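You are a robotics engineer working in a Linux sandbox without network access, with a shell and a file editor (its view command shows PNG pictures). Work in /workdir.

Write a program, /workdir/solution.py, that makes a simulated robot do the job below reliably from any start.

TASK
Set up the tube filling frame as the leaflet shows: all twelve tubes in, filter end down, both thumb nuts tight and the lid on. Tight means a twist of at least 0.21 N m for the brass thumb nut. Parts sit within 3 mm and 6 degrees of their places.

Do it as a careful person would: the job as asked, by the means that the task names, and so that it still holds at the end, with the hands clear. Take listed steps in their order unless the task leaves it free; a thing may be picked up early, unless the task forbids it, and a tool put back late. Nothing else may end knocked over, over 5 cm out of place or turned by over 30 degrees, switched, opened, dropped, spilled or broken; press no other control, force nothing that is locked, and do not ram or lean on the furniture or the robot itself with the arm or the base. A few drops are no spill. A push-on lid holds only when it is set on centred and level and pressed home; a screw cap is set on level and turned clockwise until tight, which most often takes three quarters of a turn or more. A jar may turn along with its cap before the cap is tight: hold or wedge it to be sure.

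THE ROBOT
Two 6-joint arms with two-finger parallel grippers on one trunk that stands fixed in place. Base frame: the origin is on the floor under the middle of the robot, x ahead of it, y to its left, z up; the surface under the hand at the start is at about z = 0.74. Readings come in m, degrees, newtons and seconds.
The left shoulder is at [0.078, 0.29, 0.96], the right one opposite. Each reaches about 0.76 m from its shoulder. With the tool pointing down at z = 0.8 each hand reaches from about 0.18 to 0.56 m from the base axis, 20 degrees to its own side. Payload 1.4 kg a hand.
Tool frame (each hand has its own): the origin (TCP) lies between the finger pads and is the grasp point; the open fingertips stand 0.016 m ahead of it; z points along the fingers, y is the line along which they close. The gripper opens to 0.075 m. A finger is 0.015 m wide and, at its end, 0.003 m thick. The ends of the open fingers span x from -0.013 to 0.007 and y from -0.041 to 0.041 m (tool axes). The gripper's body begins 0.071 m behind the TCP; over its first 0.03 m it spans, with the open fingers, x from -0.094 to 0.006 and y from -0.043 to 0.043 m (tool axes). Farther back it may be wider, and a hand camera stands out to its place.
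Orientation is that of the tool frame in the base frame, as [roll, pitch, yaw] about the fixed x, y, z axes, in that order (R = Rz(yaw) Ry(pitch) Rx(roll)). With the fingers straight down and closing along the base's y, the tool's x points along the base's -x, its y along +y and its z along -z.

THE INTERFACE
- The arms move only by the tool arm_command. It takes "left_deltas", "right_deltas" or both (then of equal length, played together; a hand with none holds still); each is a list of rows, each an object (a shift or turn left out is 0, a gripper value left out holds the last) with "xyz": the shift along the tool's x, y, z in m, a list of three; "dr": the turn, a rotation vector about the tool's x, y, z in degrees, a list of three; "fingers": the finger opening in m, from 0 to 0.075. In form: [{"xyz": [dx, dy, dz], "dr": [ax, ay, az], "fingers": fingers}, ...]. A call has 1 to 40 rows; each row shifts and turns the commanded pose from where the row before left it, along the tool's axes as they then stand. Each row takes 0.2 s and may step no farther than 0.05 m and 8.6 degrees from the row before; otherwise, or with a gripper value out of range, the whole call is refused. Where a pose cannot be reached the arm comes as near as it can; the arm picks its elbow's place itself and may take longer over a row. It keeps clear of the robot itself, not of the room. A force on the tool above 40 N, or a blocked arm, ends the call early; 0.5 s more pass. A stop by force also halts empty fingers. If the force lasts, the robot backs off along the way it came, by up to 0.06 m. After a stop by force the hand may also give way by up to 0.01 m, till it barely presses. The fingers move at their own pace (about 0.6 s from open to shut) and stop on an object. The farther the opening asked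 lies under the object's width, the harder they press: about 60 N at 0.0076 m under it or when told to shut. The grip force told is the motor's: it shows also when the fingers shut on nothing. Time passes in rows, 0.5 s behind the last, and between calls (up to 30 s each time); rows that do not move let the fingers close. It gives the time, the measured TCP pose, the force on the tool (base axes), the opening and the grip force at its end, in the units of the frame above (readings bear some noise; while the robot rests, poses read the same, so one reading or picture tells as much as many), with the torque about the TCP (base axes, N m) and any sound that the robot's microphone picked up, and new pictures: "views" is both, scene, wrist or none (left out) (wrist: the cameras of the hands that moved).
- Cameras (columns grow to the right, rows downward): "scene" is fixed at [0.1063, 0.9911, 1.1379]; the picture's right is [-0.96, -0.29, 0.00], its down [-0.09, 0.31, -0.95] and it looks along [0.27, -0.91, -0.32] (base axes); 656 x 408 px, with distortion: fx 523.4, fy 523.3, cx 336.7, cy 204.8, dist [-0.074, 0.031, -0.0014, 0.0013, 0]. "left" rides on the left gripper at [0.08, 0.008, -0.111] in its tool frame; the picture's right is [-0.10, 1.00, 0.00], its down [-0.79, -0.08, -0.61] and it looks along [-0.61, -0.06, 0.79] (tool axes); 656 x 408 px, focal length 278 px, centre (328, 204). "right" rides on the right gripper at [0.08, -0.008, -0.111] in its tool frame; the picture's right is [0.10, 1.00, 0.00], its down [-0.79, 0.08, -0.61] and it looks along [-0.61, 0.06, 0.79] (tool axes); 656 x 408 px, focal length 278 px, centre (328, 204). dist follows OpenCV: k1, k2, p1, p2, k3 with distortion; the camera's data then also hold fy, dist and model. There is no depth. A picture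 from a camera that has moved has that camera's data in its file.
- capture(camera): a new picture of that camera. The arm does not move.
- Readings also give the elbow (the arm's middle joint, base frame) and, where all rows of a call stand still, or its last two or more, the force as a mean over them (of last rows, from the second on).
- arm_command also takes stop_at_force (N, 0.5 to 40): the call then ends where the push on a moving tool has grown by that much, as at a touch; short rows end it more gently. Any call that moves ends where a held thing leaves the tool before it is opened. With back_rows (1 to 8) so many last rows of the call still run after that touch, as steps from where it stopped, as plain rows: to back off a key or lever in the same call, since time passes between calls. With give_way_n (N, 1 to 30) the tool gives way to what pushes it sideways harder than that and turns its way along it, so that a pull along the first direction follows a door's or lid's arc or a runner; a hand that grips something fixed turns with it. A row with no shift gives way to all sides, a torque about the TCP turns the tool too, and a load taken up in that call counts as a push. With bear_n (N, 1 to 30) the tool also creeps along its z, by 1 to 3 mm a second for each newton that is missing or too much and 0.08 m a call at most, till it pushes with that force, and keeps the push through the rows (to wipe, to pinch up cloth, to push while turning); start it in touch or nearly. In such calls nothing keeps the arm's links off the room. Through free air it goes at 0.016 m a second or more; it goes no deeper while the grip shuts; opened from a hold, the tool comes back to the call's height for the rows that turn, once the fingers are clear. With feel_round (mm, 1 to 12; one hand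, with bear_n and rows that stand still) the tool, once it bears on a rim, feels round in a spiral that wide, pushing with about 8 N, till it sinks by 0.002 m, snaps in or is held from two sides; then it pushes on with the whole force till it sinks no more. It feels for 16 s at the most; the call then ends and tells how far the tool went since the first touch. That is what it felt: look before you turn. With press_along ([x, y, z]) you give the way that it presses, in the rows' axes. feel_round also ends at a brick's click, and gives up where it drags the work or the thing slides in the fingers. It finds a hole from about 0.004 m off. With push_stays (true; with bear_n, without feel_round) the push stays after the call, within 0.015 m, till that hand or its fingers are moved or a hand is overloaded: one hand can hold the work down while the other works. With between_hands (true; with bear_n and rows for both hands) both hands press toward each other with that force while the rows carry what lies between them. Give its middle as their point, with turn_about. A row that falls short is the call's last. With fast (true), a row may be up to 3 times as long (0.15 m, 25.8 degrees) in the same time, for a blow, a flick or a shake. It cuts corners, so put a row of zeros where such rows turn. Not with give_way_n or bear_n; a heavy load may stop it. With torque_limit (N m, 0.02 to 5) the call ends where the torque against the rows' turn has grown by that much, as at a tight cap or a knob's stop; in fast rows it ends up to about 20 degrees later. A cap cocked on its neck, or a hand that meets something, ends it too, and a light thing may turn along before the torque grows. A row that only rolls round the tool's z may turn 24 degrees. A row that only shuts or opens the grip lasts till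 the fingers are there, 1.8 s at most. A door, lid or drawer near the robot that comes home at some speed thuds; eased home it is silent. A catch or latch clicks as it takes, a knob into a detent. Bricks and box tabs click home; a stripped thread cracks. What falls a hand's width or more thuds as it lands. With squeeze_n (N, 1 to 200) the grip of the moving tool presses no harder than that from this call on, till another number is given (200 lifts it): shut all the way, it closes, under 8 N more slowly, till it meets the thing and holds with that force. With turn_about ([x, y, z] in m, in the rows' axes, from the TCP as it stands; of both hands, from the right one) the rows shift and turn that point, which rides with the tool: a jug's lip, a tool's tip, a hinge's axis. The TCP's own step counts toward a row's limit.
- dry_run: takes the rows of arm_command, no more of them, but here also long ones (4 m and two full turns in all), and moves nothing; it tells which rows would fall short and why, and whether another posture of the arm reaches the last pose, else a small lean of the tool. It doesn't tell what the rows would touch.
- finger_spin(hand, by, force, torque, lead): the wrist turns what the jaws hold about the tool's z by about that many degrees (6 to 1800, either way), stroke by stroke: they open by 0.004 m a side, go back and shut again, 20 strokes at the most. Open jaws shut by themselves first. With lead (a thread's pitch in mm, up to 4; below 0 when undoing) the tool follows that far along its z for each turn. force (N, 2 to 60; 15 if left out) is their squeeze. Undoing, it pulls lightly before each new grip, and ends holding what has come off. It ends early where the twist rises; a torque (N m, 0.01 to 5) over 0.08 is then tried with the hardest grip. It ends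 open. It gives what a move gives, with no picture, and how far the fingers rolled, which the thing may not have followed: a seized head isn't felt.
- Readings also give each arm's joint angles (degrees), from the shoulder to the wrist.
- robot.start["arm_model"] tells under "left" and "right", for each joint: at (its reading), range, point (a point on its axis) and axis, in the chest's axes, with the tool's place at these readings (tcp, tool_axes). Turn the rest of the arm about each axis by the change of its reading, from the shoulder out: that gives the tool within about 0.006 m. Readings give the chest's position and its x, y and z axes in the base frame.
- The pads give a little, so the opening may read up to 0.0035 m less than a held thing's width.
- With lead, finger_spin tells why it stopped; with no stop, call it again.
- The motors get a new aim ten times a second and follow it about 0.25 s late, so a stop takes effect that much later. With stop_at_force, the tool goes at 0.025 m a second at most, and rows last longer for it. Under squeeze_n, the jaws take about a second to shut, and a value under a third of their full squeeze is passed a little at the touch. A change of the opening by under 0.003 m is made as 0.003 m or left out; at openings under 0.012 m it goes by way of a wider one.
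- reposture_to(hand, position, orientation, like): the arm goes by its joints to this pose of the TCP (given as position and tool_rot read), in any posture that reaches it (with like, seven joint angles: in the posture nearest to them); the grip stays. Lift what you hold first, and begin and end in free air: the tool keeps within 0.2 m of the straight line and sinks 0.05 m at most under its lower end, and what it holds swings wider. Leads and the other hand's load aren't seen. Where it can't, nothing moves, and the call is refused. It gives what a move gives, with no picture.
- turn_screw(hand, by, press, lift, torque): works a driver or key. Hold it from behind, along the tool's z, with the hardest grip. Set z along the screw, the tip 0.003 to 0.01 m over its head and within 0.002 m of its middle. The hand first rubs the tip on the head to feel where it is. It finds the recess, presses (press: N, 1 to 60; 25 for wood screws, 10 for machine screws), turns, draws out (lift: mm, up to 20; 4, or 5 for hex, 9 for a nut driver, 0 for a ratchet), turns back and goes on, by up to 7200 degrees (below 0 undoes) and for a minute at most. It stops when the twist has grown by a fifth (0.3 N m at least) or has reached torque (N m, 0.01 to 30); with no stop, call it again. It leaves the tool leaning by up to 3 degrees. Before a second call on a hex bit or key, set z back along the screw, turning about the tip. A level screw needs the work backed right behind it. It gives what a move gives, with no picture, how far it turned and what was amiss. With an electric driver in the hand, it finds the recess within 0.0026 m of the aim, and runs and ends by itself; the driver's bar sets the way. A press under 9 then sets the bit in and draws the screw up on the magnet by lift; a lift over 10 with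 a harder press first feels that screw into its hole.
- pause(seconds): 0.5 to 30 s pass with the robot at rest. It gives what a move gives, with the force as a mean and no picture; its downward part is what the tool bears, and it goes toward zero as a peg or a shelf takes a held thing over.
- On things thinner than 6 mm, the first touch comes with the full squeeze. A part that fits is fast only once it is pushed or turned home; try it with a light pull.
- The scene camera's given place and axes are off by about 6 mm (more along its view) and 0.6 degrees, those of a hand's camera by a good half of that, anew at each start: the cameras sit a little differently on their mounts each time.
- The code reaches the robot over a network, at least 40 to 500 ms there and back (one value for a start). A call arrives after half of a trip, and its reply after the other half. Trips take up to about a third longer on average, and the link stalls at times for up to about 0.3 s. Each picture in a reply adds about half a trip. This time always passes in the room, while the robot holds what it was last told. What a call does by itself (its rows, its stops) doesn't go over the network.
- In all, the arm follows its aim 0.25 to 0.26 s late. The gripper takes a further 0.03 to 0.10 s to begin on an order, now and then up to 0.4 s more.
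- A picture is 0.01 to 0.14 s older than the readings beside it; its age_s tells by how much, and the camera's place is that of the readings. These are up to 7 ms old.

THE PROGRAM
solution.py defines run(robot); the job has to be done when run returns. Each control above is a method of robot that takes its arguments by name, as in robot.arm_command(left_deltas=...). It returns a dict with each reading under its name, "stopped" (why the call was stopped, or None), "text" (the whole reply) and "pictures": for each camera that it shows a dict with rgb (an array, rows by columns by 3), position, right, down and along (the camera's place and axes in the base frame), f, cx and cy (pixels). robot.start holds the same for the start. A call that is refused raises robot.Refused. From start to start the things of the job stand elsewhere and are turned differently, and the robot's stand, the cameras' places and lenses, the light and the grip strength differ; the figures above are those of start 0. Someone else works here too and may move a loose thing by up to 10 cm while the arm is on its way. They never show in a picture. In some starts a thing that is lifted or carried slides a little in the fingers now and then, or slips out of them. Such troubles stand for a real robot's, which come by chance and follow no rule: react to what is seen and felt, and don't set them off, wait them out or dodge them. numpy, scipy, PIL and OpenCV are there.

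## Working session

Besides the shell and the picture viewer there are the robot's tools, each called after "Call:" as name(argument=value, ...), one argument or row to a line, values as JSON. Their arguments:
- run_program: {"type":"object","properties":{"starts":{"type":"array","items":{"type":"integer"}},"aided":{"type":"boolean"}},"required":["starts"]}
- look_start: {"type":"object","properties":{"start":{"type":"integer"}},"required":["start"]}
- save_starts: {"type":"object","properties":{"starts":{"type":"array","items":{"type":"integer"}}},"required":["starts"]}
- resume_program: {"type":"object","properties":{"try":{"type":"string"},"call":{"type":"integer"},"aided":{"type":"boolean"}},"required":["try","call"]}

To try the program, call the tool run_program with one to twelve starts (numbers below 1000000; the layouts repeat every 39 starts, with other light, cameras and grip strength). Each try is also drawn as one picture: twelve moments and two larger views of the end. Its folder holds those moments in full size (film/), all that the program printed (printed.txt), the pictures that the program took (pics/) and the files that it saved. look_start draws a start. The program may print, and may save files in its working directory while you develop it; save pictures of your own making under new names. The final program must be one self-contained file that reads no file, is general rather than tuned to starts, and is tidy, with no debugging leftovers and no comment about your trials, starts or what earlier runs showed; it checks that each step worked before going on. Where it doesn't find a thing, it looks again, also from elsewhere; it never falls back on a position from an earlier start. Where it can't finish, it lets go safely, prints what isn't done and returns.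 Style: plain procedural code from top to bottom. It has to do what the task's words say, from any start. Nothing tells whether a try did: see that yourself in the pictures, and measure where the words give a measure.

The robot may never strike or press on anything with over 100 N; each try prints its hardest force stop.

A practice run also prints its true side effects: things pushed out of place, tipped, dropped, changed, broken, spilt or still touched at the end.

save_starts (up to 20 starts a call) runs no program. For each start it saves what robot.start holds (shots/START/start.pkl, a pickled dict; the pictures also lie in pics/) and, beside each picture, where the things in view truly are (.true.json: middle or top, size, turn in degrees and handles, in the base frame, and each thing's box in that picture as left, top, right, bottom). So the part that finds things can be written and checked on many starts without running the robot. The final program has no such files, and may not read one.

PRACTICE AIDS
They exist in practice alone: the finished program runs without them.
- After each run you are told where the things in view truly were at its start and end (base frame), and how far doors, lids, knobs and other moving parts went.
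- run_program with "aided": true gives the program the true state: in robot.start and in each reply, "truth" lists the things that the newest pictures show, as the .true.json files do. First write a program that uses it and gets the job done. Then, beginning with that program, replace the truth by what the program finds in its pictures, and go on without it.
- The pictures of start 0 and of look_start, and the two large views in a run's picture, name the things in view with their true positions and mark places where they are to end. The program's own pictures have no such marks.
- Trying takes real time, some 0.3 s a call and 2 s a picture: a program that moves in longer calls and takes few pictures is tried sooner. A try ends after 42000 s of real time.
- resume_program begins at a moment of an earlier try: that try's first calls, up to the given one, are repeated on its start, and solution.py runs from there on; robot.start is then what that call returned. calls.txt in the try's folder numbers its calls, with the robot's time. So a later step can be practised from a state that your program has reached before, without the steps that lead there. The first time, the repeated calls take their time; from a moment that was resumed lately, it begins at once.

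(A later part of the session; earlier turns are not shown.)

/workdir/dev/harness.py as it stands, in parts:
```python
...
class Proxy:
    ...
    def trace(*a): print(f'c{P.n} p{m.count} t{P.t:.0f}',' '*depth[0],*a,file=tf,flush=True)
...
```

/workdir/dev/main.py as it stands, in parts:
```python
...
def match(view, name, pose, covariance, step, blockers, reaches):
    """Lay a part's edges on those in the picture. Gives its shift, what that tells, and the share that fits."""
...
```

View /workdir/v/m.png

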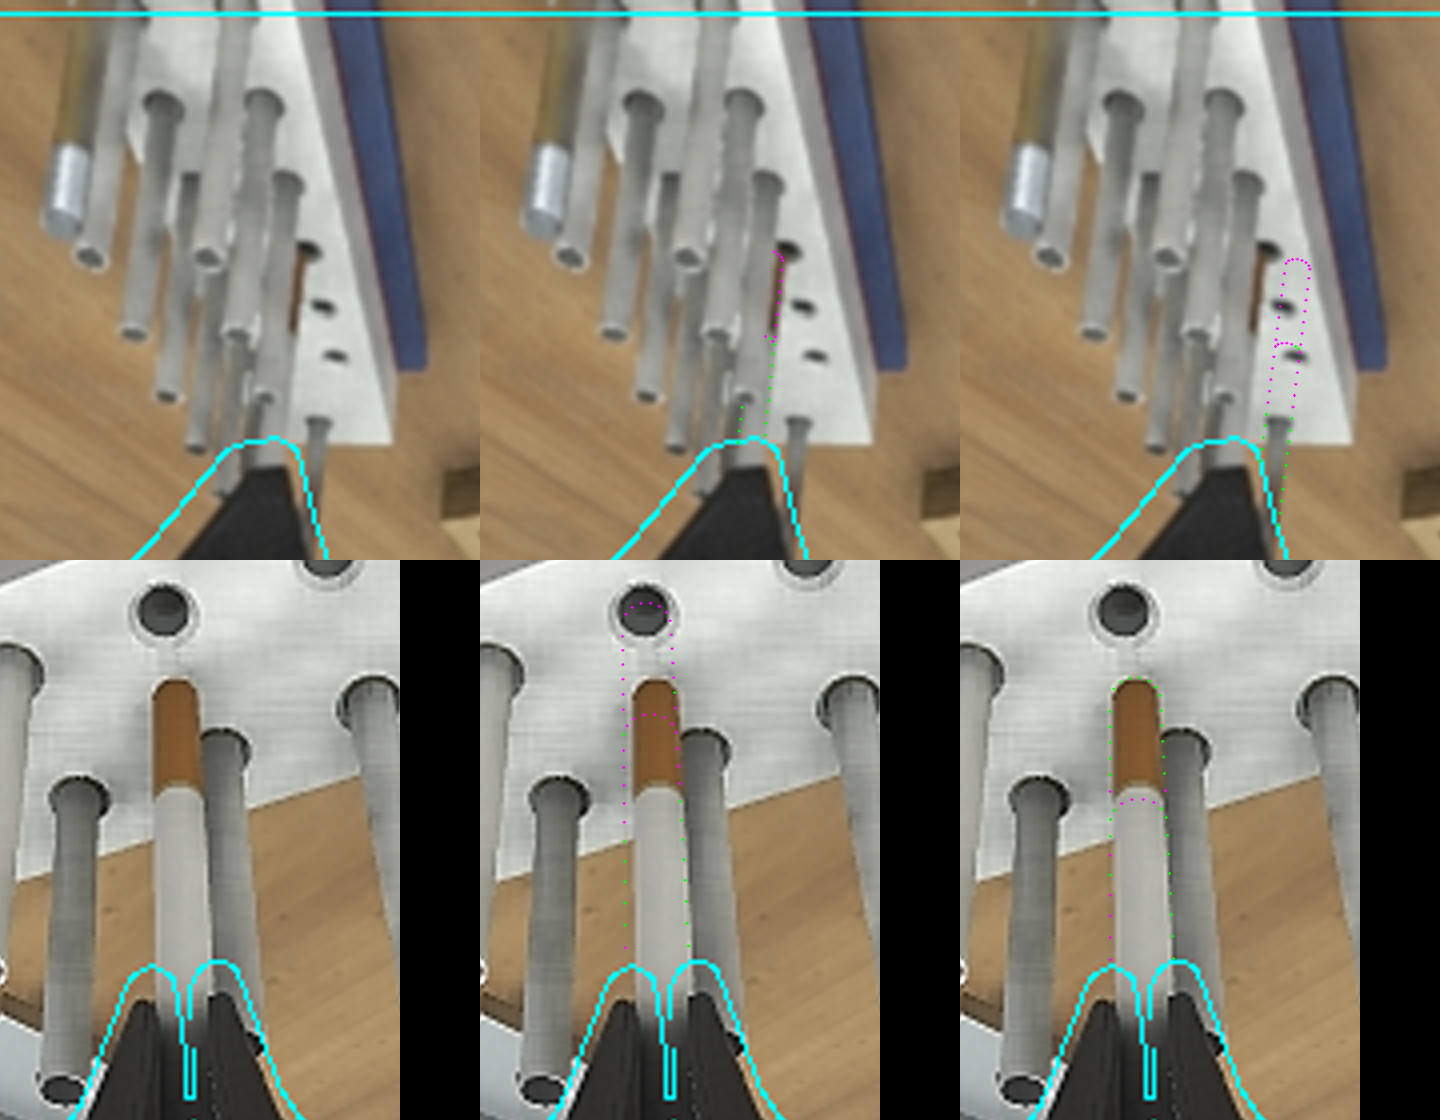

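```bash
cd /workdir/dev; export PYTHONPATH=.:$PYTHONPATH; cat > t109.py <<'E'
"""jumps of a held part's estimate at the other hand's look"""
import glob,re,numpy as np,collections
N=collections.Counter();J=[]
for f in sorted(glob.glob('../runs/04[5-9]_*/trace.txt')+glob.glob('../runs/05[05-9]_*/trace.txt')+glob.glob('../runs/06*/trace.txt')):
    last=None
    for l in open(f):
        k=re.match(r'c(\d+) p(\d+) t\d+ +see (\w) .*held (\w+)( \d+)? (\w+) \[(.*)\]',l)
        if not k: continue
        cur=(int(k[1]),k[3],k[4],np.array(k[7].split(),float),int(k[2]))
        if last and last[2]==cur[2] and last[1]!=cur[1] and cur[0]-last[0]==1:
            d=np.linalg.norm(cur[3]-last[3]);N[cur[2]]+=1
            if d>4.5: J.append((cur[2],round(d,1),f.split('/')[2],cur[4],k[6],(cur[3]-last[3]).round().tolist()))
        last=cur
print(N)
for j in sorted(J): print(*j)
E
python3 t109.py
```

```text
Counter({'tube': 2780, 'nut': 485, 'sleeve': 421, 'pad': 276, 'block': 272, 'tray': 271, 'lid': 201})
block 9.2 047_start322 47 ok [4.0, -8.0, -4.0]
block 11.7 056_start1095 46 ok [0.0, -0.0, -12.0]
block 12.1 049_start349 43 ok [1.0, 9.0, -8.0]
block 12.5 055_start1075 55 ok [-0.0, -2.0, -12.0]
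block 13.1 050_start1036 55 ok [-0.0, -0.0, -13.0]
block 14.1 050_start1039 68 ok [0.0, -1.0, -14.0]
block 14.2 049_start338 47 ok [0.0, -0.0, -14.0]
block 14.4 050_start1016 49 ok [0.0, -0.0, -14.0]
block 14.7 047_start317 40 ok [0.0, -0.0, -15.0]
block 14.8 055_start1055 38 ok [0.0, -1.0, -15.0]
block 14.9 055_start1078 59 ok [1.0, -0.0, -15.0]
block 15.0 050_start1039 72 ok [0.0, -0.0, -15.0]
block 15.0 056_start1109 47 ok [-1.0, 0.0, -15.0]
block 15.4 047_start321 44 ok [0.0, -0.0, -15.0]
block 15.4 047_start325 36 ok [0.0, -0.0, -15.0]
block 15.4 056_start1130 52 ok [-0.0, -0.0, -15.0]
block 15.5 056_start1108 47 ok [-0.0, -0.0, -16.0]
block 15.7 045_start268 38 ok [0.0, -0.0, -16.0]
block 15.9 056_start1093 43 ok [-0.0, -0.0, -16.0]
block 16.0 050_start1043 45 ok [-1.0, 1.0, -16.0]
block 16.2 045_start237 46 ok [-1.0, 0.0, -16.0]
block 16.3 049_start349 48 ok [-0.0, 0.0, -16.0]
block 16.5 048_start330 47 ok [-0.0, 0.0, -16.0]
block 16.7 045_start250 36 ok [-0.0, -0.0, -17.0]
block 16.9 055_start1091 48 ok [-1.0, 1.0, -17.0]
block 17.3 047_start314 46 ok [-0.0, 0.0, -17.0]
block 17.4 047_start315 48 ok [0.0, 0.0, -17.0]
block 17.4 056_start1092 35 ok [-1.0, 1.0, -17.0]
block 17.5 049_start343 58 ok [-2.0, 0.0, -17.0]
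block 17.5 056_start1127 48 ok [-2.0, 1.0, -17.0]
block 18.5 049_start357 46 ok [-0.0, 1.0, -18.0]
block 229.2 050_start1052 64 BAD [219.0, -42.0, -53.0]
lid 4.8 055_start1083 296 ok [-4.0, -2.0, -1.0]
lid 5.2 055_start1083 291 ok [-4.0, -3.0, -2.0]
lid 7.3 048_start340 279 ok [-2.0, -1.0, -7.0]
lid 7.3 050_start1034 297 ok [-7.0, -1.0, 2.0]
lid 7.6 050_start1051 301 ok [-2.0, 0.0, -7.0]
lid 8.4 047_start317 270 ok [-1.0, 1.0, -8.0]
lid 8.5 047_start321 253 ok [-2.0, -1.0, -8.0]
lid 8.6 056_start1109 281 ok [-5.0, -2.0, -6.0]
lid 8.7 047_start321 257 ok [-0.0, -1.0, -9.0]
lid 8.8 045_start274 255 ok [0.0, -0.0, -9.0]
lid 9.1 048_start330 261 ok [-0.0, 0.0, -9.0]
lid 9.2 048_start339 270 ok [0.0, 0.0, -9.0]
lid 9.4 050_start1016 255 ok [-2.0, 0.0, -9.0]
lid 9.4 055_start1090 317 ok [-1.0, -0.0, -9.0]
lid 9.5 048_start336 303 ok [-0.0, 1.0, -9.0]
lid 9.8 056_start1095 293 ok [-0.0, 0.0, -10.0]
lid 10.0 048_start333 248 ok [-0.0, -1.0, -10.0]
lid 10.2 049_start355 295 ok [1.0, 0.0, -10.0]
lid 10.3 048_start334 304 ok [1.0, 0.0, -10.0]
lid 10.4 056_start1108 238 ok [-0.0, -0.0, -10.0]
lid 10.5 055_start1073 283 ok [-0.0, -1.0, -10.0]
lid 11.1 055_start1084 299 ok [-1.0, -0.0, -11.0]
nut 4.6 045_start237 189 BAD [2.0, 1.0, 4.0]
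nut 4.6 056_start1128 243 ok [4.0, -1.0, 2.0]
nut 4.7 045_start244 228 ok [-3.0, -2.0, -3.0]
nut 4.7 049_start349 272 ok [0.0, 2.0, -4.0]
nut 4.7 050_start1044 249 ok [4.0, -0.0, 3.0]
nut 4.9 049_start338 225 ok [-1.0, -4.0, 2.0]
nut 5.3 055_start1057 234 ok [-2.0, -1.0, -5.0]
nut 5.4 047_start323 199 ok [-2.0, -2.0, -5.0]
nut 5.5 049_start348 250 ok [-4.0, -4.0, -0.0]
nut 6.1 045_start237 208 ok [-2.0, -2.0, -5.0]
nut 6.1 047_start313 215 ok [0.0, 2.0, -6.0]
nut 6.2 047_start325 218 ok [5.0, -1.0, 3.0]
nut 6.2 055_start1078 248 ok [-0.0, 0.0, -6.0]
nut 6.8 048_start327 215 ok [-3.0, -0.0, -6.0]
nut 7.6 049_start348 257 BAD [0.0, 1.0, -8.0]
nut 8.6 050_start1034 228 ok [-0.0, -0.0, -9.0]
nut 8.7 049_start338 244 ok [0.0, 1.0, -9.0]
nut 8.8 045_start268 196 ok [1.0, 0.0, -9.0]
nut 8.9 056_start1095 253 ok [0.0, 2.0, -9.0]
nut 9.6 049_start350 264 ok [-0.0, 0.0, -10.0]
nut 9.6 055_start1083 234 BAD [0.0, 0.0, -10.0]
nut 10.5 048_start334 254 ok [-0.0, 0.0, -10.0]
nut 10.5 048_start336 251 ok [-0.0, -0.0, -10.0]
nut 10.5 048_start339 215 ok [0.0, 0.0, -10.0]
nut 10.6 047_start323 214 BAD [2.0, -1.0, -10.0]
nut 10.8 050_start1047 220 BAD [-0.0, 1.0, -11.0]
nut 10.9 047_start326 222 ok [0.0, 0.0, -11.0]
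nut 11.0 048_start335 196 ok [-1.0, -2.0, -11.0]
nut 11.1 056_start1092 222 BAD [1.0, 1.0, -11.0]
nut 11.2 047_start322 228 ok [-1.0, -0.0, -11.0]
nut 11.2 049_start348 238 ok [1.0, 0.0, -11.0]
nut 11.4 045_start244 232 ok [-1.0, -1.0, -11.0]
nut 11.4 048_start329 232 ok [1.0, 1.0, -11.0]
nut 11.5 047_start325 234 ok [-1.0, 0.0, -11.0]
nut 11.5 049_start344 237 ok [-1.0, 1.0, -11.0]
nut 11.6 055_start1075 264 ok [-0.0, -0.0, -12.0]
nut 11.6 056_start1118 205 ok [0.0, 1.0, -12.0]
nut 11.8 056_start1098 227 ok [0.0, 0.0, -12.0]
nut 12.0 048_start333 193 ok [-0.0, -0.0, -12.0]
nut 12.1 049_start349 261 ok [-0.0, -0.0, -12.0]
nut 12.1 056_start1130 227 ok [-0.0, -0.0, -12.0]
nut 12.2 045_start256 278 ok [-0.0, -0.0, -12.0]
nut 12.2 047_start321 212 ok [-1.0, 0.0, -12.0]
nut 12.2 047_start326 236 ok [-1.0, -1.0, -12.0]
nut 12.2 050_start1016 217 ok [-0.0, 0.0, -12.0]
nut 12.3 045_start256 286 ok [-1.0, -0.0, -12.0]
nut 12.3 050_start1049 220 ok [0.0, -1.0, -12.0]
nut 12.3 055_start1055 216 ok [-0.0, -0.0, -12.0]
nut 12.3 056_start1100 221 ok [-1.0, -1.0, -12.0]
nut 12.4 045_start274 214 ok [0.0, 0.0, -12.0]
nut 12.4 049_start357 229 ok [0.0, 1.0, -12.0]
nut 12.7 047_start317 212 ok [-1.0, -0.0, -13.0]
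nut 12.7 048_start328 203 ok [0.0, -1.0, -13.0]
nut 12.7 049_start344 245 ok [-1.0, -1.0, -13.0]
nut 12.7 056_start1092 196 BAD [-3.0, -3.0, -12.0]
nut 12.8 045_start248 212 ok [-0.0, -0.0, -13.0]
nut 12.8 056_start1108 200 ok [-0.0, -0.0, -13.0]
nut 12.9 048_start328 215 ok [-1.0, 0.0, -13.0]
nut 12.9 048_start340 241 ok [-3.0, -2.0, -12.0]
nut 13.2 048_start331 211 ok [0.0, -0.0, -13.0]
nut 13.2 048_start335 204 ok [-0.0, 0.0, -13.0]
nut 13.2 050_start1036 221 ok [0.0, 0.0, -13.0]
nut 13.5 055_start1060 225 ok [-0.0, -1.0, -14.0]
nut 13.5 055_start1065 266 ok [-1.0, -1.0, -13.0]
nut 13.5 056_start1093 216 BAD [-1.0, 0.0, -14.0]
nut 13.6 049_start357 223 BAD [-10.0, -1.0, -9.0]
nut 13.7 049_start346 250 ok [-0.0, -0.0, -14.0]
nut 13.7 050_start1043 246 ok [0.0, -0.0, -14.0]
nut 13.9 056_start1121 227 ok [-1.0, -0.0, -14.0]
nut 14.0 048_start329 224 ok [0.0, 0.0, -14.0]
nut 14.1 055_start1065 258 ok [0.0, -1.0, -14.0]
nut 14.5 048_start353 214 ok [-0.0, -1.0, -14.0]
nut 14.5 056_start1093 228 ok [-1.0, -0.0, -14.0]
nut 14.6 047_start325 217 BAD [-5.0, 1.0, -14.0]
nut 138.7 050_start1047 213 BAD [-48.0, 113.0, 64.0]
nut 161.7 047_start313 210 BAD [-118.0, 67.0, 88.0]
nut 223.9 049_start344 234 ok [-213.0, 8.0, 68.0]
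nut 296.7 045_start250 208 ok [252.0, 128.0, 90.0]
pad 4.7 047_start322 30 ok [2.0, -1.0, -4.0]
pad 4.8 056_start1109 32 ok [-2.0, 0.0, -4.0]
pad 4.9 050_start1044 35 ok [-0.0, 1.0, -5.0]
pad 5.0 047_start322 35 ok [1.0, -3.0, -4.0]
pad 5.1 047_start320 26 ok [-1.0, 2.0, -5.0]
pad 5.3 047_start322 28 ok [1.0, -2.0, -5.0]
pad 9.1 045_start248 38 ok [-1.0, 0.0, -9.0]
pad 10.8 055_start1057 53 ok [0.0, 1.0, -11.0]
pad 12.3 048_start327 27 ok [-1.0, 0.0, -12.0]
pad 13.5 048_start334 49 ok [-1.0, -0.0, -14.0]
pad 13.6 048_start333 31 ok [0.0, 0.0, -14.0]
pad 13.6 049_start350 35 ok [0.0, 0.0, -14.0]
pad 14.3 048_start331 43 ok [-1.0, -0.0, -14.0]
pad 14.4 049_start346 35 ok [-1.0, 0.0, -14.0]
pad 14.5 048_start334 53 ok [1.0, 1.0, -14.0]
pad 14.5 056_start1130 41 ok [-0.0, -0.0, -14.0]
pad 14.8 048_start328 25 ok [-1.0, 0.0, -15.0]
pad 14.8 050_start1016 36 ok [-1.0, 1.0, -15.0]
pad 14.9 045_start248 42 ok [1.0, 0.0, -15.0]
pad 15.3 050_start1052 57 ok [0.0, 1.0, -15.0]
pad 15.3 055_start1091 39 ok [-1.0, -1.0, -15.0]
pad 15.6 055_start1055 29 ok [-1.0, 1.0, -16.0]
pad 16.1 056_start1100 29 ok [-1.0, 1.0, -16.0]
pad 16.2 048_start331 33 ok [-0.0, -1.0, -16.0]
pad 289.7 056_start1130 38 ok [-240.0, 140.0, 82.0]
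sleeve 4.6 048_start336 227 ok [-2.0, 0.0, -4.0]
sleeve 4.6 050_start1044 225 ok [0.0, 4.0, 1.0]
sleeve 4.7 055_start1078 207 ok [-2.0, 1.0, -4.0]
sleeve 4.9 049_start350 235 ok [-1.0, -3.0, -4.0]
sleeve 5.0 048_start353 178 ok [2.0, 3.0, 3.0]
sleeve 5.1 055_start1060 194 ok [4.0, 2.0, 2.0]
sleeve 5.2 056_start1118 167 ok [-2.0, -2.0, -4.0]
sleeve 5.4 050_start1047 174 ok [3.0, -2.0, -4.0]
sleeve 5.7 049_start350 229 BAD [-1.0, -0.0, -6.0]
sleeve 9.0 056_start1108 159 ok [-0.0, -0.0, -9.0]
sleeve 9.1 049_start338 193 ok [1.0, -0.0, -9.0]
sleeve 10.2 056_start1109 192 ok [1.0, -1.0, -10.0]
sleeve 10.4 049_start346 192 ok [1.0, -0.0, -10.0]
sleeve 10.5 048_start331 181 ok [-0.0, -0.0, -10.0]
sleeve 11.1 055_start1091 196 BAD [-0.0, -0.0, -11.0]
sleeve 11.2 049_start337 221 ok [-0.0, -0.0, -11.0]
sleeve 11.2 055_start1065 225 ok [2.0, -1.0, -11.0]
sleeve 11.6 047_start322 197 ok [-1.0, 0.0, -12.0]
sleeve 11.6 048_start334 219 ok [-1.0, 0.0, -12.0]
sleeve 11.7 048_start333 174 ok [-1.0, 0.0, -12.0]
sleeve 12.0 047_start318 226 ok [1.0, 0.0, -12.0]
sleeve 12.1 045_start270 197 ok [0.0, 0.0, -12.0]
sleeve 12.1 049_start349 231 ok [-1.0, -1.0, -12.0]
sleeve 12.1 049_start357 195 ok [-0.0, 0.0, -12.0]
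sleeve 12.5 047_start320 181 ok [-1.0, -1.0, -12.0]
sleeve 12.8 056_start1092 177 ok [0.0, 0.0, -13.0]
sleeve 12.8 056_start1118 185 ok [-0.0, 0.0, -13.0]
sleeve 13.0 048_start327 183 ok [-1.0, -2.0, -13.0]
sleeve 13.1 048_start333 166 ok [-1.0, 0.0, -13.0]
sleeve 13.1 049_start348 201 ok [-0.0, 0.0, -13.0]
sleeve 13.2 049_start344 194 ok [-1.0, -1.0, -13.0]
sleeve 13.3 048_start335 178 ok [-0.0, -0.0, -13.0]
sleeve 13.3 050_start1049 183 ok [-0.0, 0.0, -13.0]
sleeve 13.4 045_start256 236 ok [-1.0, -1.0, -13.0]
sleeve 13.5 047_start317 183 ok [-1.0, 0.0, -14.0]
sleeve 13.6 048_start353 171 ok [-0.0, 0.0, -14.0]
sleeve 13.6 050_start1047 194 ok [-0.0, -1.0, -14.0]
sleeve 13.7 048_start329 203 ok [0.0, 0.0, -14.0]
sleeve 13.8 056_start1095 202 ok [-0.0, -0.0, -14.0]
sleeve 13.9 048_start340 187 ok [-0.0, -0.0, -14.0]
sleeve 13.9 056_start1128 201 ok [-0.0, 0.0, -14.0]
sleeve 14.0 048_start335 170 ok [0.0, -0.0, -14.0]
sleeve 14.1 048_start330 178 BAD [-1.0, -2.0, -14.0]
sleeve 14.1 050_start1047 186 ok [-1.0, 0.0, -14.0]
sleeve 14.1 056_start1098 204 ok [-1.0, 1.0, -14.0]
sleeve 14.4 045_start268 150 ok [-1.0, -0.0, -14.0]
sleeve 14.6 049_start350 213 ok [-1.0, 0.0, -15.0]
sleeve 14.9 056_start1092 169 ok [-0.0, -0.0, -15.0]
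sleeve 15.1 047_start323 175 ok [-1.0, -0.0, -15.0]
sleeve 15.6 055_start1057 211 ok [-1.0, -0.0, -16.0]
sleeve 17.1 049_start349 223 ok [-1.0, -1.0, -17.0]
sleeve 347.3 049_start350 210 ok [92.0, 322.0, 92.0]
sleeve 350.9 055_start1091 170 ok [93.0, 327.0, 86.0]
sleeve 374.3 056_start1130 184 ok [108.0, 346.0, 93.0]
tray 7.3 045_start256 264 ok [-0.0, 4.0, -6.0]
tray 12.8 055_start1091 210 ok [-1.0, 1.0, -13.0]
tray 12.9 048_start353 192 ok [-0.0, -0.0, -13.0]
tray 13.6 045_start250 193 ok [-0.0, 0.0, -14.0]
tray 14.3 056_start1098 219 ok [1.0, -0.0, -14.0]
tray 14.4 049_start357 215 ok [-1.0, -0.0, -14.0]
tray 14.4 056_start1130 208 ok [-0.0, 0.0, -14.0]
tray 14.9 049_start344 223 ok [-1.0, -1.0, -15.0]
tray 15.0 050_start1049 202 ok [-0.0, 1.0, -15.0]
tray 15.1 050_start1047 203 ok [-2.0, -1.0, -15.0]
tray 15.2 045_start274 197 ok [0.0, -0.0, -15.0]
tray 15.2 047_start321 195 ok [-1.0, -0.0, -15.0]
tray 15.3 049_start350 256 ok [-0.0, -1.0, -15.0]
tray 15.3 056_start1121 219 ok [0.0, -0.0, -15.0]
tray 15.6 055_start1065 250 ok [-2.0, -0.0, -16.0]
tray 15.7 045_start237 183 ok [-0.0, -1.0, -16.0]
tray 16.5 055_start1091 214 ok [-2.0, -1.0, -16.0]
tray 17.1 047_start325 194 BAD [-1.0, -0.0, -17.0]
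tray 17.1 050_start1036 213 ok [-1.0, -0.0, -17.0]
tray 18.1 047_start315 207 ok [-0.0, -1.0, -18.0]
tray 18.3 056_start1108 177 ok [-1.0, -1.0, -18.0]
tray 367.4 048_start353 188 ok [-304.0, 193.0, 74.0]
tube 4.5 048_start331 67 ok [-2.0, 1.0, 4.0]
tube 4.6 045_start256 125 ok [2.0, -2.0, -3.0]
tube 4.6 045_start268 96 ok [-3.0, 2.0, -3.0]
tube 4.6 050_start1036 136 ok [-2.0, 2.0, -3.0]
tube 4.7 055_start1075 186 ok [-1.0, 1.0, -4.0]
tube 4.7 055_start1086 52 ok [-1.0, 0.0, -5.0]
tube 4.7 056_start1093 53 ok [-2.0, 3.0, 2.0]
tube 4.8 047_start320 127 ok [-2.0, -2.0, -4.0]
tube 4.8 049_start346 150 hid [1.0, -2.0, -4.0]
tube 4.8 055_start1057 141 ok [-4.0, 2.0, 2.0]
tube 4.9 045_start244 166 ok [-2.0, -2.0, -4.0]
tube 4.9 047_start326 92 ok [-1.0, 1.0, -5.0]
tube 4.9 049_start365 100 ok [-3.0, 2.0, -4.0]
tube 5.0 055_start1073 146 ok [1.0, 4.0, 3.0]
tube 5.0 056_start1098 76 ok [-2.0, 4.0, 2.0]
tube 5.1 045_start244 95 BAD [-3.0, -2.0, -4.0]
tube 5.1 048_start333 114 ok [-3.0, 3.0, -4.0]
tube 5.1 049_start348 137 ok [1.0, -0.0, -5.0]
tube 5.1 049_start350 192 ok [-3.0, -4.0, 2.0]
tube 5.2 048_start339 105 ok [-3.0, 2.0, -4.0]
tube 5.2 056_start1100 86 ok [-2.0, 2.0, -4.0]
tube 5.3 049_start350 194 ok [0.0, -5.0, 2.0]
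tube 5.4 045_start270 157 ok [1.0, 1.0, -5.0]
tube 5.5 047_start318 161 ok [-1.0, 5.0, 3.0]
tube 5.6 056_start1100 56 ok [-3.0, 2.0, -4.0]
tube 5.7 050_start1043 86 ok [-1.0, 4.0, 4.0]
tube 5.7 056_start1130 79 ok [-5.0, -2.0, 3.0]
tube 5.8 049_start337 145 ok [-4.0, 2.0, -4.0]
tube 5.9 047_start313 149 hid [-3.0, 3.0, -4.0]
tube 5.9 056_start1098 165 ok [-1.0, 1.0, -6.0]
tube 5.9 056_start1098 169 ok [1.0, -2.0, -6.0]
tube 6.0 048_start330 92 ok [-3.0, 2.0, -5.0]
tube 6.0 049_start344 130 ok [-3.0, 4.0, -3.0]
tube 6.0 050_start1049 126 ok [-4.0, 3.0, 3.0]
tube 6.0 050_start1050 68 ok [-2.0, 2.0, -6.0]
tube 6.0 055_start1057 126 ok [-2.0, 1.0, -6.0]
tube 6.0 056_start1098 91 ok [-5.0, -2.0, 3.0]
tube 6.2 055_start1065 212 ok [-4.0, 2.0, -5.0]
tube 6.3 055_start1057 138 ok [1.0, 2.0, -6.0]
tube 6.4 056_start1130 92 ok [2.0, 1.0, -6.0]
tube 6.5 049_start346 57 ok [-6.0, 0.0, 3.0]
tube 6.5 055_start1057 181 ok [3.0, -1.0, -6.0]
tube 6.6 047_start322 99 ok [-5.0, -3.0, 2.0]
tube 6.7 048_start336 156 ok [-5.0, 4.0, -1.0]
tube 6.7 049_start346 128 ok [-5.0, 2.0, -4.0]
tube 6.8 049_start346 81 ok [-5.0, 1.0, -4.0]
tube 6.8 049_start350 92 ok [3.0, -2.0, -6.0]
tube 7.0 045_start270 153 ok [-2.0, 3.0, -6.0]
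tube 7.0 047_start314 78 ok [-6.0, 2.0, 3.0]
tube 7.2 056_start1109 55 ok [1.0, -1.0, -7.0]
tube 7.5 049_start346 120 ok [0.0, -1.0, -7.0]
tube 7.9 048_start336 170 ok [8.0, -0.0, -2.0]
tube 8.2 049_start350 190 ok [1.0, -8.0, 3.0]
tube 8.2 056_start1095 163 ok [1.0, -2.0, -8.0]
tube 8.4 050_start1034 112 ok [-0.0, 0.0, -8.0]
tube 8.5 045_start241 131 ok [-2.0, 1.0, -8.0]
tube 8.5 049_start350 201 ok [3.0, -8.0, 2.0]
tube 8.5 049_start365 92 ok [-0.0, 0.0, -8.0]
tube 8.6 045_start256 193 ok [0.0, 0.0, -9.0]
tube 8.6 049_start343 164 ok [-1.0, 3.0, -8.0]
tube 9.0 055_start1065 70 ok [0.0, -0.0, -9.0]
tube 9.2 045_start256 99 ok [-1.0, 0.0, -9.0]
tube 9.2 049_start344 134 ok [-1.0, 1.0, -9.0]
tube 9.2 049_start348 81 ok [1.0, -0.0, -9.0]
tube 9.2 056_start1098 108 ok [-0.0, 0.0, -9.0]
tube 9.4 048_start329 76 ok [-0.0, 0.0, -9.0]
tube 9.4 055_start1091 83 ok [0.0, -0.0, -9.0]
tube 9.5 050_start1050 72 ok [-0.0, 0.0, -10.0]
tube 9.5 056_start1093 159 ok [0.0, -1.0, -10.0]
tube 9.6 045_start250 124 ok [-1.0, 0.0, -10.0]
tube 9.6 056_start1109 184 ok [1.0, -1.0, -10.0]
tube 9.8 050_start1036 70 ok [-0.0, 0.0, -10.0]
tube 9.8 055_start1078 67 ok [0.0, -0.0, -10.0]
tube 9.9 047_start314 120 ok [-1.0, 1.0, -10.0]
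< truncated lines 309-321 >
..._start1057 130 ok [0.0, -0.0, -10.0]
tube 10.3 048_start335 95 ok [1.0, -0.0, -10.0]
tube 10.3 055_start1055 89 ok [-0.0, 0.0, -10.0]
tube 10.4 049_start344 96 ok [-0.0, 1.0, -10.0]
tube 10.4 050_start1051 151 ok [-2.0, 2.0, -10.0]
tube 10.4 056_start1128 72 ok [0.0, 0.0, -10.0]
tube 10.5 047_start320 70 ok [-0.0, 0.0, -10.0]
tube 10.6 045_start250 132 ok [-2.0, 1.0, -10.0]
tube 10.6 045_start250 160 ok [-2.0, 1.0, -10.0]
tube 10.6 055_start1086 132 ok [0.0, -0.0, -11.0]
tube 10.6 056_start1130 114 ok [0.0, -0.0, -11.0]
tube 10.7 045_start250 116 ok [-1.0, 0.0, -11.0]
tube 10.7 049_start346 154 hid [-2.0, 2.0, -10.0]
tube 10.7 055_start1060 65 ok [0.0, -0.0, -11.0]
tube 10.7 055_start1078 113 ok [0.0, -0.0, -11.0]
tube 10.8 045_start270 61 ok [-1.0, 1.0, -11.0]
tube 10.8 048_start339 152 ok [-1.0, 1.0, -11.0]
tube 10.8 055_start1055 160 ok [-0.0, 1.0, -11.0]
tube 10.8 055_start1091 137 ok [0.0, -0.0, -11.0]
tube 10.8 056_start1093 112 ok [-2.0, 0.0, -11.0]
tube 10.9 048_start334 200 ok [-0.0, 0.0, -11.0]
tube 10.9 049_start355 164 ok [0.0, 0.0, -11.0]
tube 10.9 050_start1034 71 ok [-0.0, 0.0, -11.0]
tube 10.9 055_start1075 178 ok [-1.0, 1.0, -11.0]
tube 11.0 045_start268 100 ok [-0.0, -0.0, -11.0]
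tube 11.0 045_start268 116 hid [-0.0, 0.0, -11.0]
tube 11.0 047_start315 85 ok [-1.0, 0.0, -11.0]
tube 11.0 047_start320 131 ok [-1.0, -1.0, -11.0]
tube 11.0 047_start321 120 ok [-1.0, 1.0, -11.0]
tube 11.0 047_start345 166 ok [-1.0, 1.0, -11.0]
tube 11.0 049_start346 85 ok [-2.0, 1.0, -11.0]
tube 11.0 049_start350 183 ok [-2.0, -11.0, 1.0]
tube 11.0 049_start355 181 ok [-0.0, 1.0, -11.0]
tube 11.0 050_start1016 111 ok [-2.0, 1.0, -11.0]
tube 11.0 050_start1049 98 ok [-0.0, 0.0, -11.0]
tube 11.0 055_start1073 113 ok [-1.0, 0.0, -11.0]
tube 11.0 055_start1086 162 ok [-0.0, 1.0, -11.0]
tube 11.0 055_start1091 95 ok [-0.0, 0.0, -11.0]
tube 11.1 047_start321 147 ok [-1.0, 1.0, -11.0]
tube 11.1 047_start322 181 ok [-0.0, 0.0, -11.0]
tube 11.1 049_start337 195 ok [-0.0, 0.0, -11.0]
tube 11.1 050_start1049 129 ok [-1.0, 0.0, -11.0]
tube 11.1 055_start1073 157 ok [0.0, 0.0, -11.0]
tube 11.1 056_start1118 116 ok [-1.0, 0.0, -11.0]
tube 11.1 056_start1118 151 ok [-0.0, 0.0, -11.0]
tube 11.2 045_start268 54 ok [0.0, 0.0, -11.0]
tube 11.2 049_start350 163 ok [0.0, -5.0, -10.0]
tube 11.2 050_start1044 163 ok [-0.0, 0.0, -11.0]
tube 11.2 050_start1047 103 ok [-1.0, 0.0, -11.0]
tube 11.2 056_start1098 157 ok [0.0, 0.0, -11.0]
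tube 11.3 045_start244 78 ok [-1.0, 0.0, -11.0]
tube 11.3 047_start325 104 ok [-1.0, 0.0, -11.0]
tube 11.3 047_start345 149 ok [-1.0, 0.0, -11.0]
tube 11.3 048_start333 153 ok [-1.0, 1.0, -11.0]
tube 11.3 050_start1034 179 ok [-1.0, 1.0, -11.0]
tube 11.3 055_start1078 176 ok [-1.0, 0.0, -11.0]
tube 11.4 045_start268 133 ok [-0.0, 0.0, -11.0]
tube 11.4 047_start313 101 ok [-1.0, -1.0, -11.0]
tube 11.4 047_start314 107 ok [1.0, 0.0, -11.0]
tube 11.4 048_start328 50 ok [-0.0, 0.0, -11.0]
tube 11.4 049_start337 149 ok [-0.0, 0.0, -11.0]
tube 11.4 049_start346 142 ok [-0.0, 0.0, -11.0]
tube 11.4 049_start350 155 ok [-10.0, -2.0, -5.0]
tube 11.4 050_start1044 186 ok [-0.0, 1.0, -11.0]
tube 11.4 055_start1073 94 ok [-1.0, 1.0, -11.0]
tube 11.4 056_start1092 161 ok [-1.0, 1.0, -11.0]
tube 11.4 056_start1128 90 ok [-1.0, 1.0, -11.0]
tube 11.5 045_start244 117 ok [-1.0, 1.0, -11.0]
tube 11.5 045_start248 152 ok [-1.0, 0.0, -12.0]
tube 11.5 049_start365 61 ok [0.0, 0.0, -12.0]
tube 11.5 050_start1016 127 ok [-0.0, 0.0, -12.0]
tube 11.5 056_start1127 132 ok [-1.0, 0.0, -12.0]
tube 11.5 056_start1130 159 ok [-1.0, 0.0, -12.0]
tube 11.6 045_start241 165 ok [0.0, -0.0, -12.0]
tube 11.6 047_start313 170 ok [-0.0, 1.0, -12.0]
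tube 11.6 047_start317 88 ok [-0.0, 0.0, -12.0]
tube 11.6 049_start338 63 ok [-0.0, 1.0, -12.0]
tube 11.6 050_start1049 90 ok [-0.0, 0.0, -12.0]
tube 11.6 055_start1057 173 ok [1.0, 0.0, -12.0]
tube 11.6 055_start1075 221 ok [-2.0, 1.0, -11.0]
tube 11.6 056_start1127 70 ok [-2.0, 2.0, -11.0]
tube 11.7 047_start322 156 ok [-1.0, 1.0, -12.0]
tube 11.7 047_start323 55 ok [-0.0, 0.0, -12.0]
tube 11.7 047_start325 153 hid [0.0, 1.0, -12.0]
tube 11.7 048_start329 185 ok [0.0, -0.0, -12.0]
tube 11.7 048_start353 129 ok [0.0, -0.0, -12.0]
tube 11.7 049_start338 55 ok [-1.0, 1.0, -12.0]
tube 11.7 049_start357 100 ok [0.0, 0.0, -12.0]
tube 11.7 050_start1036 102 ok [-1.0, 2.0, -12.0]
tube 11.7 055_start1090 67 ok [-0.0, 0.0, -12.0]
tube 11.7 056_start1092 116 ok [-0.0, -0.0, -12.0]
tube 11.7 056_start1095 88 ok [-1.0, -1.0, -12.0]
tube 11.7 056_start1108 72 ok [-1.0, 0.0, -12.0]
tube 11.8 048_start327 159 ok [-0.0, 0.0, -12.0]
tube 11.8 049_start350 136 ok [-1.0, -1.0, -12.0]
tube 11.8 055_start1057 76 ok [-1.0, 1.0, -12.0]
tube 11.8 055_start1073 86 ok [0.0, 0.0, -12.0]
tube 11.8 055_start1073 125 ok [-1.0, 0.0, -12.0]
tube 11.8 056_start1108 133 ok [-1.0, 0.0, -12.0]
tube 11.8 056_start1118 143 ok [-0.0, -0.0, -12.0]
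tube 11.9 045_start248 160 ok [-1.0, 0.0, -12.0]
tube 11.9 047_start315 128 ok [-1.0, 0.0, -12.0]
tube 11.9 048_start331 104 ok [-1.0, 1.0, -12.0]
tube 11.9 050_start1016 80 ok [-0.0, 1.0, -12.0]
tube 11.9 055_start1090 195 ok [-1.0, 2.0, -12.0]
tube 12.0 045_start270 76 ok [-0.0, 0.0, -12.0]
tube 12.0 045_start270 98 ok [-0.0, 0.0, -12.0]
tube 12.0 047_start318 198 BAD [-1.0, 1.0, -12.0]
tube 12.0 047_start321 61 ok [-1.0, 0.0, -12.0]
tube 12.0 047_start321 155 ok [-1.0, 1.0, -12.0]
tube 12.0 048_start328 120 ok [-1.0, 0.0, -12.0]
tube 12.0 048_start331 96 ok [-1.0, 0.0, -12.0]
tube 12.0 048_start334 181 ok [-0.0, -1.0, -12.0]
tube 12.0 048_start353 137 ok [-1.0, 1.0, -12.0]
tube 12.0 049_start365 153 ok [0.0, 0.0, -12.0]
tube 12.0 055_start1083 107 ok [-1.0, 1.0, -12.0]
tube 12.0 056_start1118 159 ok [-1.0, -0.0, -12.0]
tube 12.1 048_start333 98 ok [-1.0, 1.0, -12.0]
tube 12.1 048_start339 97 ok [-1.0, 1.0, -12.0]
tube 12.1 048_start339 127 ok [-1.0, 1.0, -12.0]
tube 12.1 049_start350 156 ok [4.0, -11.0, 2.0]
tube 12.1 049_start355 151 ok [-0.0, 0.0, -12.0]
tube 12.1 050_start1044 202 ok [-1.0, 1.0, -12.0]
tube 12.1 055_start1078 168 ok [-2.0, 1.0, -12.0]
tube 12.1 056_start1127 88 ok [-0.0, 1.0, -12.0]
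tube 12.1 056_start1127 96 ok [-0.0, 0.0, -12.0]
tube 12.2 045_start237 106 ok [-1.0, 1.0, -12.0]
tube 12.2 045_start250 99 ok [-1.0, 0.0, -12.0]
tube 12.2 047_start313 162 ok [-1.0, 1.0, -12.0]
tube 12.2 047_start326 131 ok [0.0, 0.0, -12.0]
tube 12.2 048_start328 146 hid [-1.0, 0.0, -12.0]
tube 12.2 050_start1044 194 ok [-1.0, 2.0, -12.0]
tube 12.2 055_start1073 165 ok [-2.0, 0.0, -12.0]
tube 12.2 055_start1083 181 ok [-0.0, 1.0, -12.0]
tube 12.2 055_start1091 56 ok [-0.0, -0.0, -12.0]
tube 12.2 056_start1093 167 ok [-1.0, 1.0, -12.0]
tube 12.3 047_start314 99 ok [0.0, 0.0, -12.0]
tube 12.3 050_start1016 119 ok [-2.0, 1.0, -12.0]
tube 12.3 050_start1047 159 ok [-2.0, 2.0, -12.0]
tube 12.3 050_start1047 167 ok [-1.0, 1.0, -12.0]
tube 12.3 055_start1057 84 ok [0.0, 1.0, -12.0]
tube 12.3 055_start1086 116 ok [-1.0, 1.0, -12.0]
tube 12.3 056_start1092 85 ok [-0.0, -0.0, -12.0]
tube 12.4 045_start248 104 ok [-1.0, 0.0, -12.0]
tube 12.4 045_start268 46 ok [-0.0, -0.0, -12.0]
tube 12.4 045_start268 108 ok [-0.0, 0.0, -12.0]
tube 12.4 048_start334 139 ok [-2.0, 1.0, -12.0]
tube 12.4 048_start336 100 ok [-1.0, 1.0, -12.0]
tube 12.4 048_start340 179 ok [-1.0, 0.0, -12.0]
tube 12.4 048_start353 88 ok [-0.0, 1.0, -12.0]
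tube 12.4 050_start1036 157 ok [-1.0, 1.0, -12.0]
tube 12.4 050_start1049 166 ok [-1.0, -0.0, -12.0]
tube 12.4 055_start1078 184 ok [-1.0, 1.0, -12.0]
tube 12.4 056_start1095 155 ok [0.0, -0.0, -12.0]
tube 12.4 056_start1100 160 ok [-0.0, 2.0, -12.0]
tube 12.4 056_start1118 108 ok [-0.0, 0.0, -12.0]
tube 12.5 045_start237 54 ok [-1.0, 0.0, -12.0]
tube 12.5 045_start248 136 ok [-1.0, 1.0, -12.0]
tube 12.5 047_start315 71 ok [-1.0, 1.0, -12.0]
tube 12.5 047_start315 120 ok [-1.0, 0.0, -12.0]
tube 12.5 047_start345 93 ok [0.0, 0.0, -12.0]
tube 12.5 047_start345 141 ok [-1.0, 1.0, -12.0]
tube 12.5 048_start330 105 ok [-2.0, 1.0, -12.0]
tube 12.5 048_start333 58 ok [-1.0, 1.0, -12.0]
tube 12.5 048_start335 44 ok [-0.0, 0.0, -12.0]
tube 12.5 049_start350 54 ok [-1.0, -0.0, -12.0]
tube 12.5 055_start1083 124 ok [-1.0, 1.0, -12.0]
tube 12.5 056_start1093 138 ok [-1.0, 0.0, -12.0]
tube 12.5 056_start1100 78 ok [-1.0, 1.0, -12.0]
tube 12.5 056_start1118 68 ok [-0.0, -0.0, -12.0]
tube 12.6 045_start248 144 ok [-0.0, 1.0, -13.0]
tube 12.6 045_start248 168 ok [-1.0, 0.0, -13.0]
tube 12.6 045_start268 71 ok [-1.0, 1.0, -12.0]
tube 12.6 048_start333 106 ok [-0.0, 0.0, -13.0]
tube 12.6 048_start339 77 ok [-1.0, 0.0, -12.0]
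tube 12.6 049_start344 175 ok [-2.0, 2.0, -12.0]
tube 12.6 055_start1060 178 ok [-2.0, 1.0, -12.0]
tube 12.6 055_start1073 133 ok [-1.0, 1.0, -12.0]
tube 12.6 055_start1090 152 ok [-2.0, 0.0, -12.0]
tube 12.6 055_start1090 187 ok [-1.0, 1.0, -12.0]
tube 12.6 056_start1092 153 ok [-1.0, 1.0, -12.0]
tube 12.6 056_start1118 60 ok [-0.0, 1.0, -13.0]
tube 12.6 056_start1127 139 ok [-10.0, 8.0, 0.0]
tube 12.7 045_start237 114 ok [-1.0, 0.0, -13.0]
tube 12.7 045_start241 157 hid [-0.0, 0.0, -13.0]
tube 12.7 047_start314 128 ok [-2.0, 1.0, -13.0]
tube 12.7 047_start323 148 ok [-1.0, 1.0, -13.0]
tube 12.7 048_start339 85 ok [-0.0, 0.0, -13.0]
tube 12.7 048_start353 145 ok [0.0, 0.0, -13.0]
tube 12.7 049_start365 161 ok [-2.0, 1.0, -12.0]
tube 12.8 045_start237 62 ok [-0.0, 0.0, -13.0]
tube 12.8 047_start314 59 ok [-1.0, 1.0, -13.0]
tube 12.8 048_start340 96 ok [-1.0, 1.0, -13.0]
tube 12.8 048_start340 106 ok [-9.0, -9.0, 3.0]
tube 12.8 049_start338 88 ok [-0.0, 0.0, -13.0]
tube 12.8 050_start1016 146 ok [-1.0, 1.0, -13.0]
tube 12.8 055_start1055 78 ok [-0.0, 0.0, -13.0]
tube 12.9 045_start237 98 ok [-1.0, 0.0, -13.0]
tube 12.9 045_start250 44 ok [-0.0, 0.0, -13.0]
tube 12.9 045_start270 189 ok [-1.0, 1.0, -13.0]
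tube 12.9 047_start323 90 ok [-1.0, 1.0, -13.0]
tube 12.9 047_start325 59 ok [-1.0, 1.0, -13.0]
tube 12.9 048_start333 128 ok [-1.0, 0.0, -13.0]
tube 12.9 048_start340 124 ok [-1.0, 1.0, -13.0]
tube 12.9 048_start353 56 ok [-1.0, 0.0, -13.0]
tube 12.9 048_start353 153 ok [-1.0, 1.0, -13.0]
tube 12.9 049_start344 160 ok [-0.0, 0.0, -13.0]
tube 12.9 050_start1016 88 ok [-0.0, -0.0, -13.0]
tube 12.9 056_start1108 80 ok [-0.0, 0.0, -13.0]
tube 12.9 056_start1130 122 BAD [-2.0, -2.0, -13.0]
tube 13.0 047_start314 91 ok [-1.0, 0.0, -13.0]
tube 13.0 047_start317 121 ok [-1.0, 1.0, -13.0]
tube 13.0 048_start327 85 ok [-0.0, 1.0, -13.0]
tube 13.0 048_start329 177 ok [-1.0, 1.0, -13.0]
tube 13.0 056_start1121 103 ok [-1.0, 1.0, -13.0]
tube 13.0 056_start1121 189 ok [-1.0, 1.0, -13.0]
tube 13.1 045_start237 154 hid [-2.0, 1.0, -13.0]
tube 13.1 045_start250 61 ok [-1.0, 0.0, -13.0]
tube 13.1 047_start325 145 ok [-1.0, 1.0, -13.0]
tube 13.1 047_start326 96 ok [-0.0, 1.0, -13.0]
tube 13.1 048_start330 150 hid [-1.0, 1.0, -13.0]
tube 13.1 048_start333 145 ok [-1.0, 1.0, -13.0]
tube 13.1 048_start335 77 ok [-1.0, 1.0, -13.0]
tube 13.1 048_start339 135 ok [-0.0, 0.0, -13.0]
tube 13.1 049_start355 133 ok [-1.0, 0.0, -13.0]
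tube 13.1 050_start1036 110 ok [-0.0, 1.0, -13.0]
tube 13.1 055_start1055 97 ok [-1.0, 0.0, -13.0]
tube 13.1 055_start1065 204 ok [-0.0, 1.0, -13.0]
tube 13.1 055_start1091 124 ok [-1.0, -0.0, -13.0]
tube 13.1 056_start1100 60 ok [-1.0, 0.0, -13.0]
tube 13.2 045_start248 112 ok [0.0, 0.0, -13.0]
tube 13.2 045_start256 150 ok [-1.0, 1.0, -13.0]
tube 13.2 047_start318 70 ok [-1.0, 0.0, -13.0]
tube 13.2 048_start335 162 ok [-1.0, -0.0, -13.0]
tube 13.2 049_start346 176 ok [-1.0, 1.0, -13.0]
tube 13.3 045_start268 79 ok [-0.0, 0.0, -13.0]
tube 13.3 047_start323 98 ok [-0.0, 0.0, -13.0]
tube 13.3 048_start327 151 ok [-1.0, 1.0, -13.0]
tube 13.3 048_start340 132 ok [-3.0, 1.0, -13.0]
tube 13.3 049_start337 112 ok [-1.0, 1.0, -13.0]
tube 13.3 055_start1057 194 ok [-0.0, 1.0, -13.0]
tube 13.3 056_start1121 181 ok [-1.0, 0.0, -13.0]
tube 13.4 047_start323 123 ok [-1.0, 1.0, -13.0]
tube 13.4 048_start353 80 ok [-1.0, 1.0, -13.0]
tube 13.4 049_start338 105 ok [-2.0, 1.0, -13.0]
tube 13.4 056_start1108 88 ok [-1.0, 0.0, -13.0]
tube 13.5 049_start357 117 ok [-1.0, 2.0, -13.0]
tube 13.6 045_start270 122 ok [-2.0, 1.0, -13.0]
tube 13.6 045_start274 114 ok [-1.0, 1.0, -14.0]
tube 13.6 047_start320 100 ok [-1.0, -1.0, -14.0]
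tube 13.6 047_start322 164 ok [-1.0, -1.0, -14.0]
tube 13.6 048_start328 92 ok [-2.0, 1.0, -13.0]
tube 13.6 048_start330 167 ok [-1.0, 1.0, -14.0]
tube 13.6 048_start336 60 ok [0.0, 0.0, -14.0]
tube 13.6 055_start1083 143 ok [-1.0, 0.0, -14.0]
tube 13.6 055_start1090 179 ok [-2.0, 1.0, -14.0]
tube 13.6 056_start1108 96 BAD [-0.0, 1.0, -14.0]
tube 13.7 048_start329 138 ok [-0.0, 0.0, -14.0]
tube 13.7 049_start350 128 ok [-1.0, -0.0, -14.0]
tube 13.7 050_start1036 118 ok [-1.0, 1.0, -14.0]
tube 13.7 056_start1095 117 ok [-2.0, 2.0, -14.0]
tube 13.9 045_start237 80 ok [-1.0, 0.0, -14.0]
tube 13.9 047_start323 115 ok [-1.0, -0.0, -14.0]
tube 13.9 055_start1073 78 ok [-0.0, 0.0, -14.0]
tube 13.9 056_start1121 122 ok [-2.0, 2.0, -14.0]
tube 14.0 050_start1043 75 ok [0.0, 1.0, -14.0]
tube 14.0 056_start1108 116 ok [1.0, 0.0, -14.0]
tube 14.1 048_start328 154 ok [-2.0, 1.0, -14.0]
tube 14.2 047_start315 136 ok [-1.0, 1.0, -14.0]
tube 14.2 047_start322 78 ok [-1.0, 1.0, -14.0]
tube 14.3 055_start1060 152 ok [-0.0, 0.0, -14.0]
tube 14.3 056_start1108 64 ok [-1.0, 0.0, -14.0]
tube 14.5 050_start1050 159 ok [-2.0, 2.0, -14.0]
tube 14.5 055_start1065 196 ok [-1.0, 1.0, -14.0]
tube 14.5 056_start1130 82 ok [-0.0, -0.0, -14.0]
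tube 14.6 048_start335 105 ok [14.0, -3.0, -4.0]
tube 14.6 055_start1078 105 ok [-1.0, 1.0, -14.0]
tube 14.6 056_start1095 125 ok [1.0, -1.0, -14.0]
tube 14.7 049_start346 184 ok [-1.0, 1.0, -15.0]
tube 14.7 049_start349 103 ok [-1.0, 1.0, -15.0]
tube 14.8 047_start313 93 ok [-2.0, 1.0, -15.0]
tube 14.8 049_start348 116 ok [-1.0, 1.0, -15.0]
tube 14.8 049_start355 125 ok [-2.0, 1.0, -15.0]
tube 15.0 056_start1109 156 ok [-1.0, 1.0, -15.0]
tube 15.4 050_start1036 149 ok [-2.0, 1.0, -15.0]
tube 15.5 047_start320 84 ok [-2.0, 3.0, -15.0]
tube 15.6 049_start365 53 ok [-1.0, 0.0, -16.0]
tube 15.8 055_start1065 98 ok [-0.0, 1.0, -16.0]
tube 15.9 045_start244 70 ok [-1.0, 1.0, -16.0]
tube 16.0 049_start350 181 ok [-6.0, -9.0, 12.0]
tube 16.1 048_start336 169 ok [-8.0, 6.0, -13.0]
tube 16.1 056_start1109 112 ok [-1.0, 1.0, -16.0]
tube 16.3 045_start244 109 ok [-2.0, 2.0, -16.0]
tube 16.3 048_start336 180 ok [9.0, 12.0, -6.0]
tube 16.3 049_start349 170 ok [-1.0, 2.0, -16.0]
tube 16.5 047_start325 51 ok [-1.0, 1.0, -16.0]
tube 16.5 048_start331 79 ok [-3.0, -0.0, -16.0]
tube 16.8 049_start350 176 ok [16.0, -4.0, -4.0]
tube 19.3 049_start346 112 ok [-14.0, 6.0, 12.0]
tube 21.1 049_start346 111 ok [14.0, -7.0, -14.0]
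tube 25.5 049_start350 174 ok [12.0, 3.0, 22.0]
tube 25.6 049_start350 198 ok [-25.0, 4.0, -2.0]
tube 34.6 049_start350 187 ok [-34.0, 5.0, -5.0]
tube 205.7 047_start313 107 ok [63.0, -186.0, 60.0]
tube 390.6 047_start318 67 ok [74.0, -383.0, 10.0]
```

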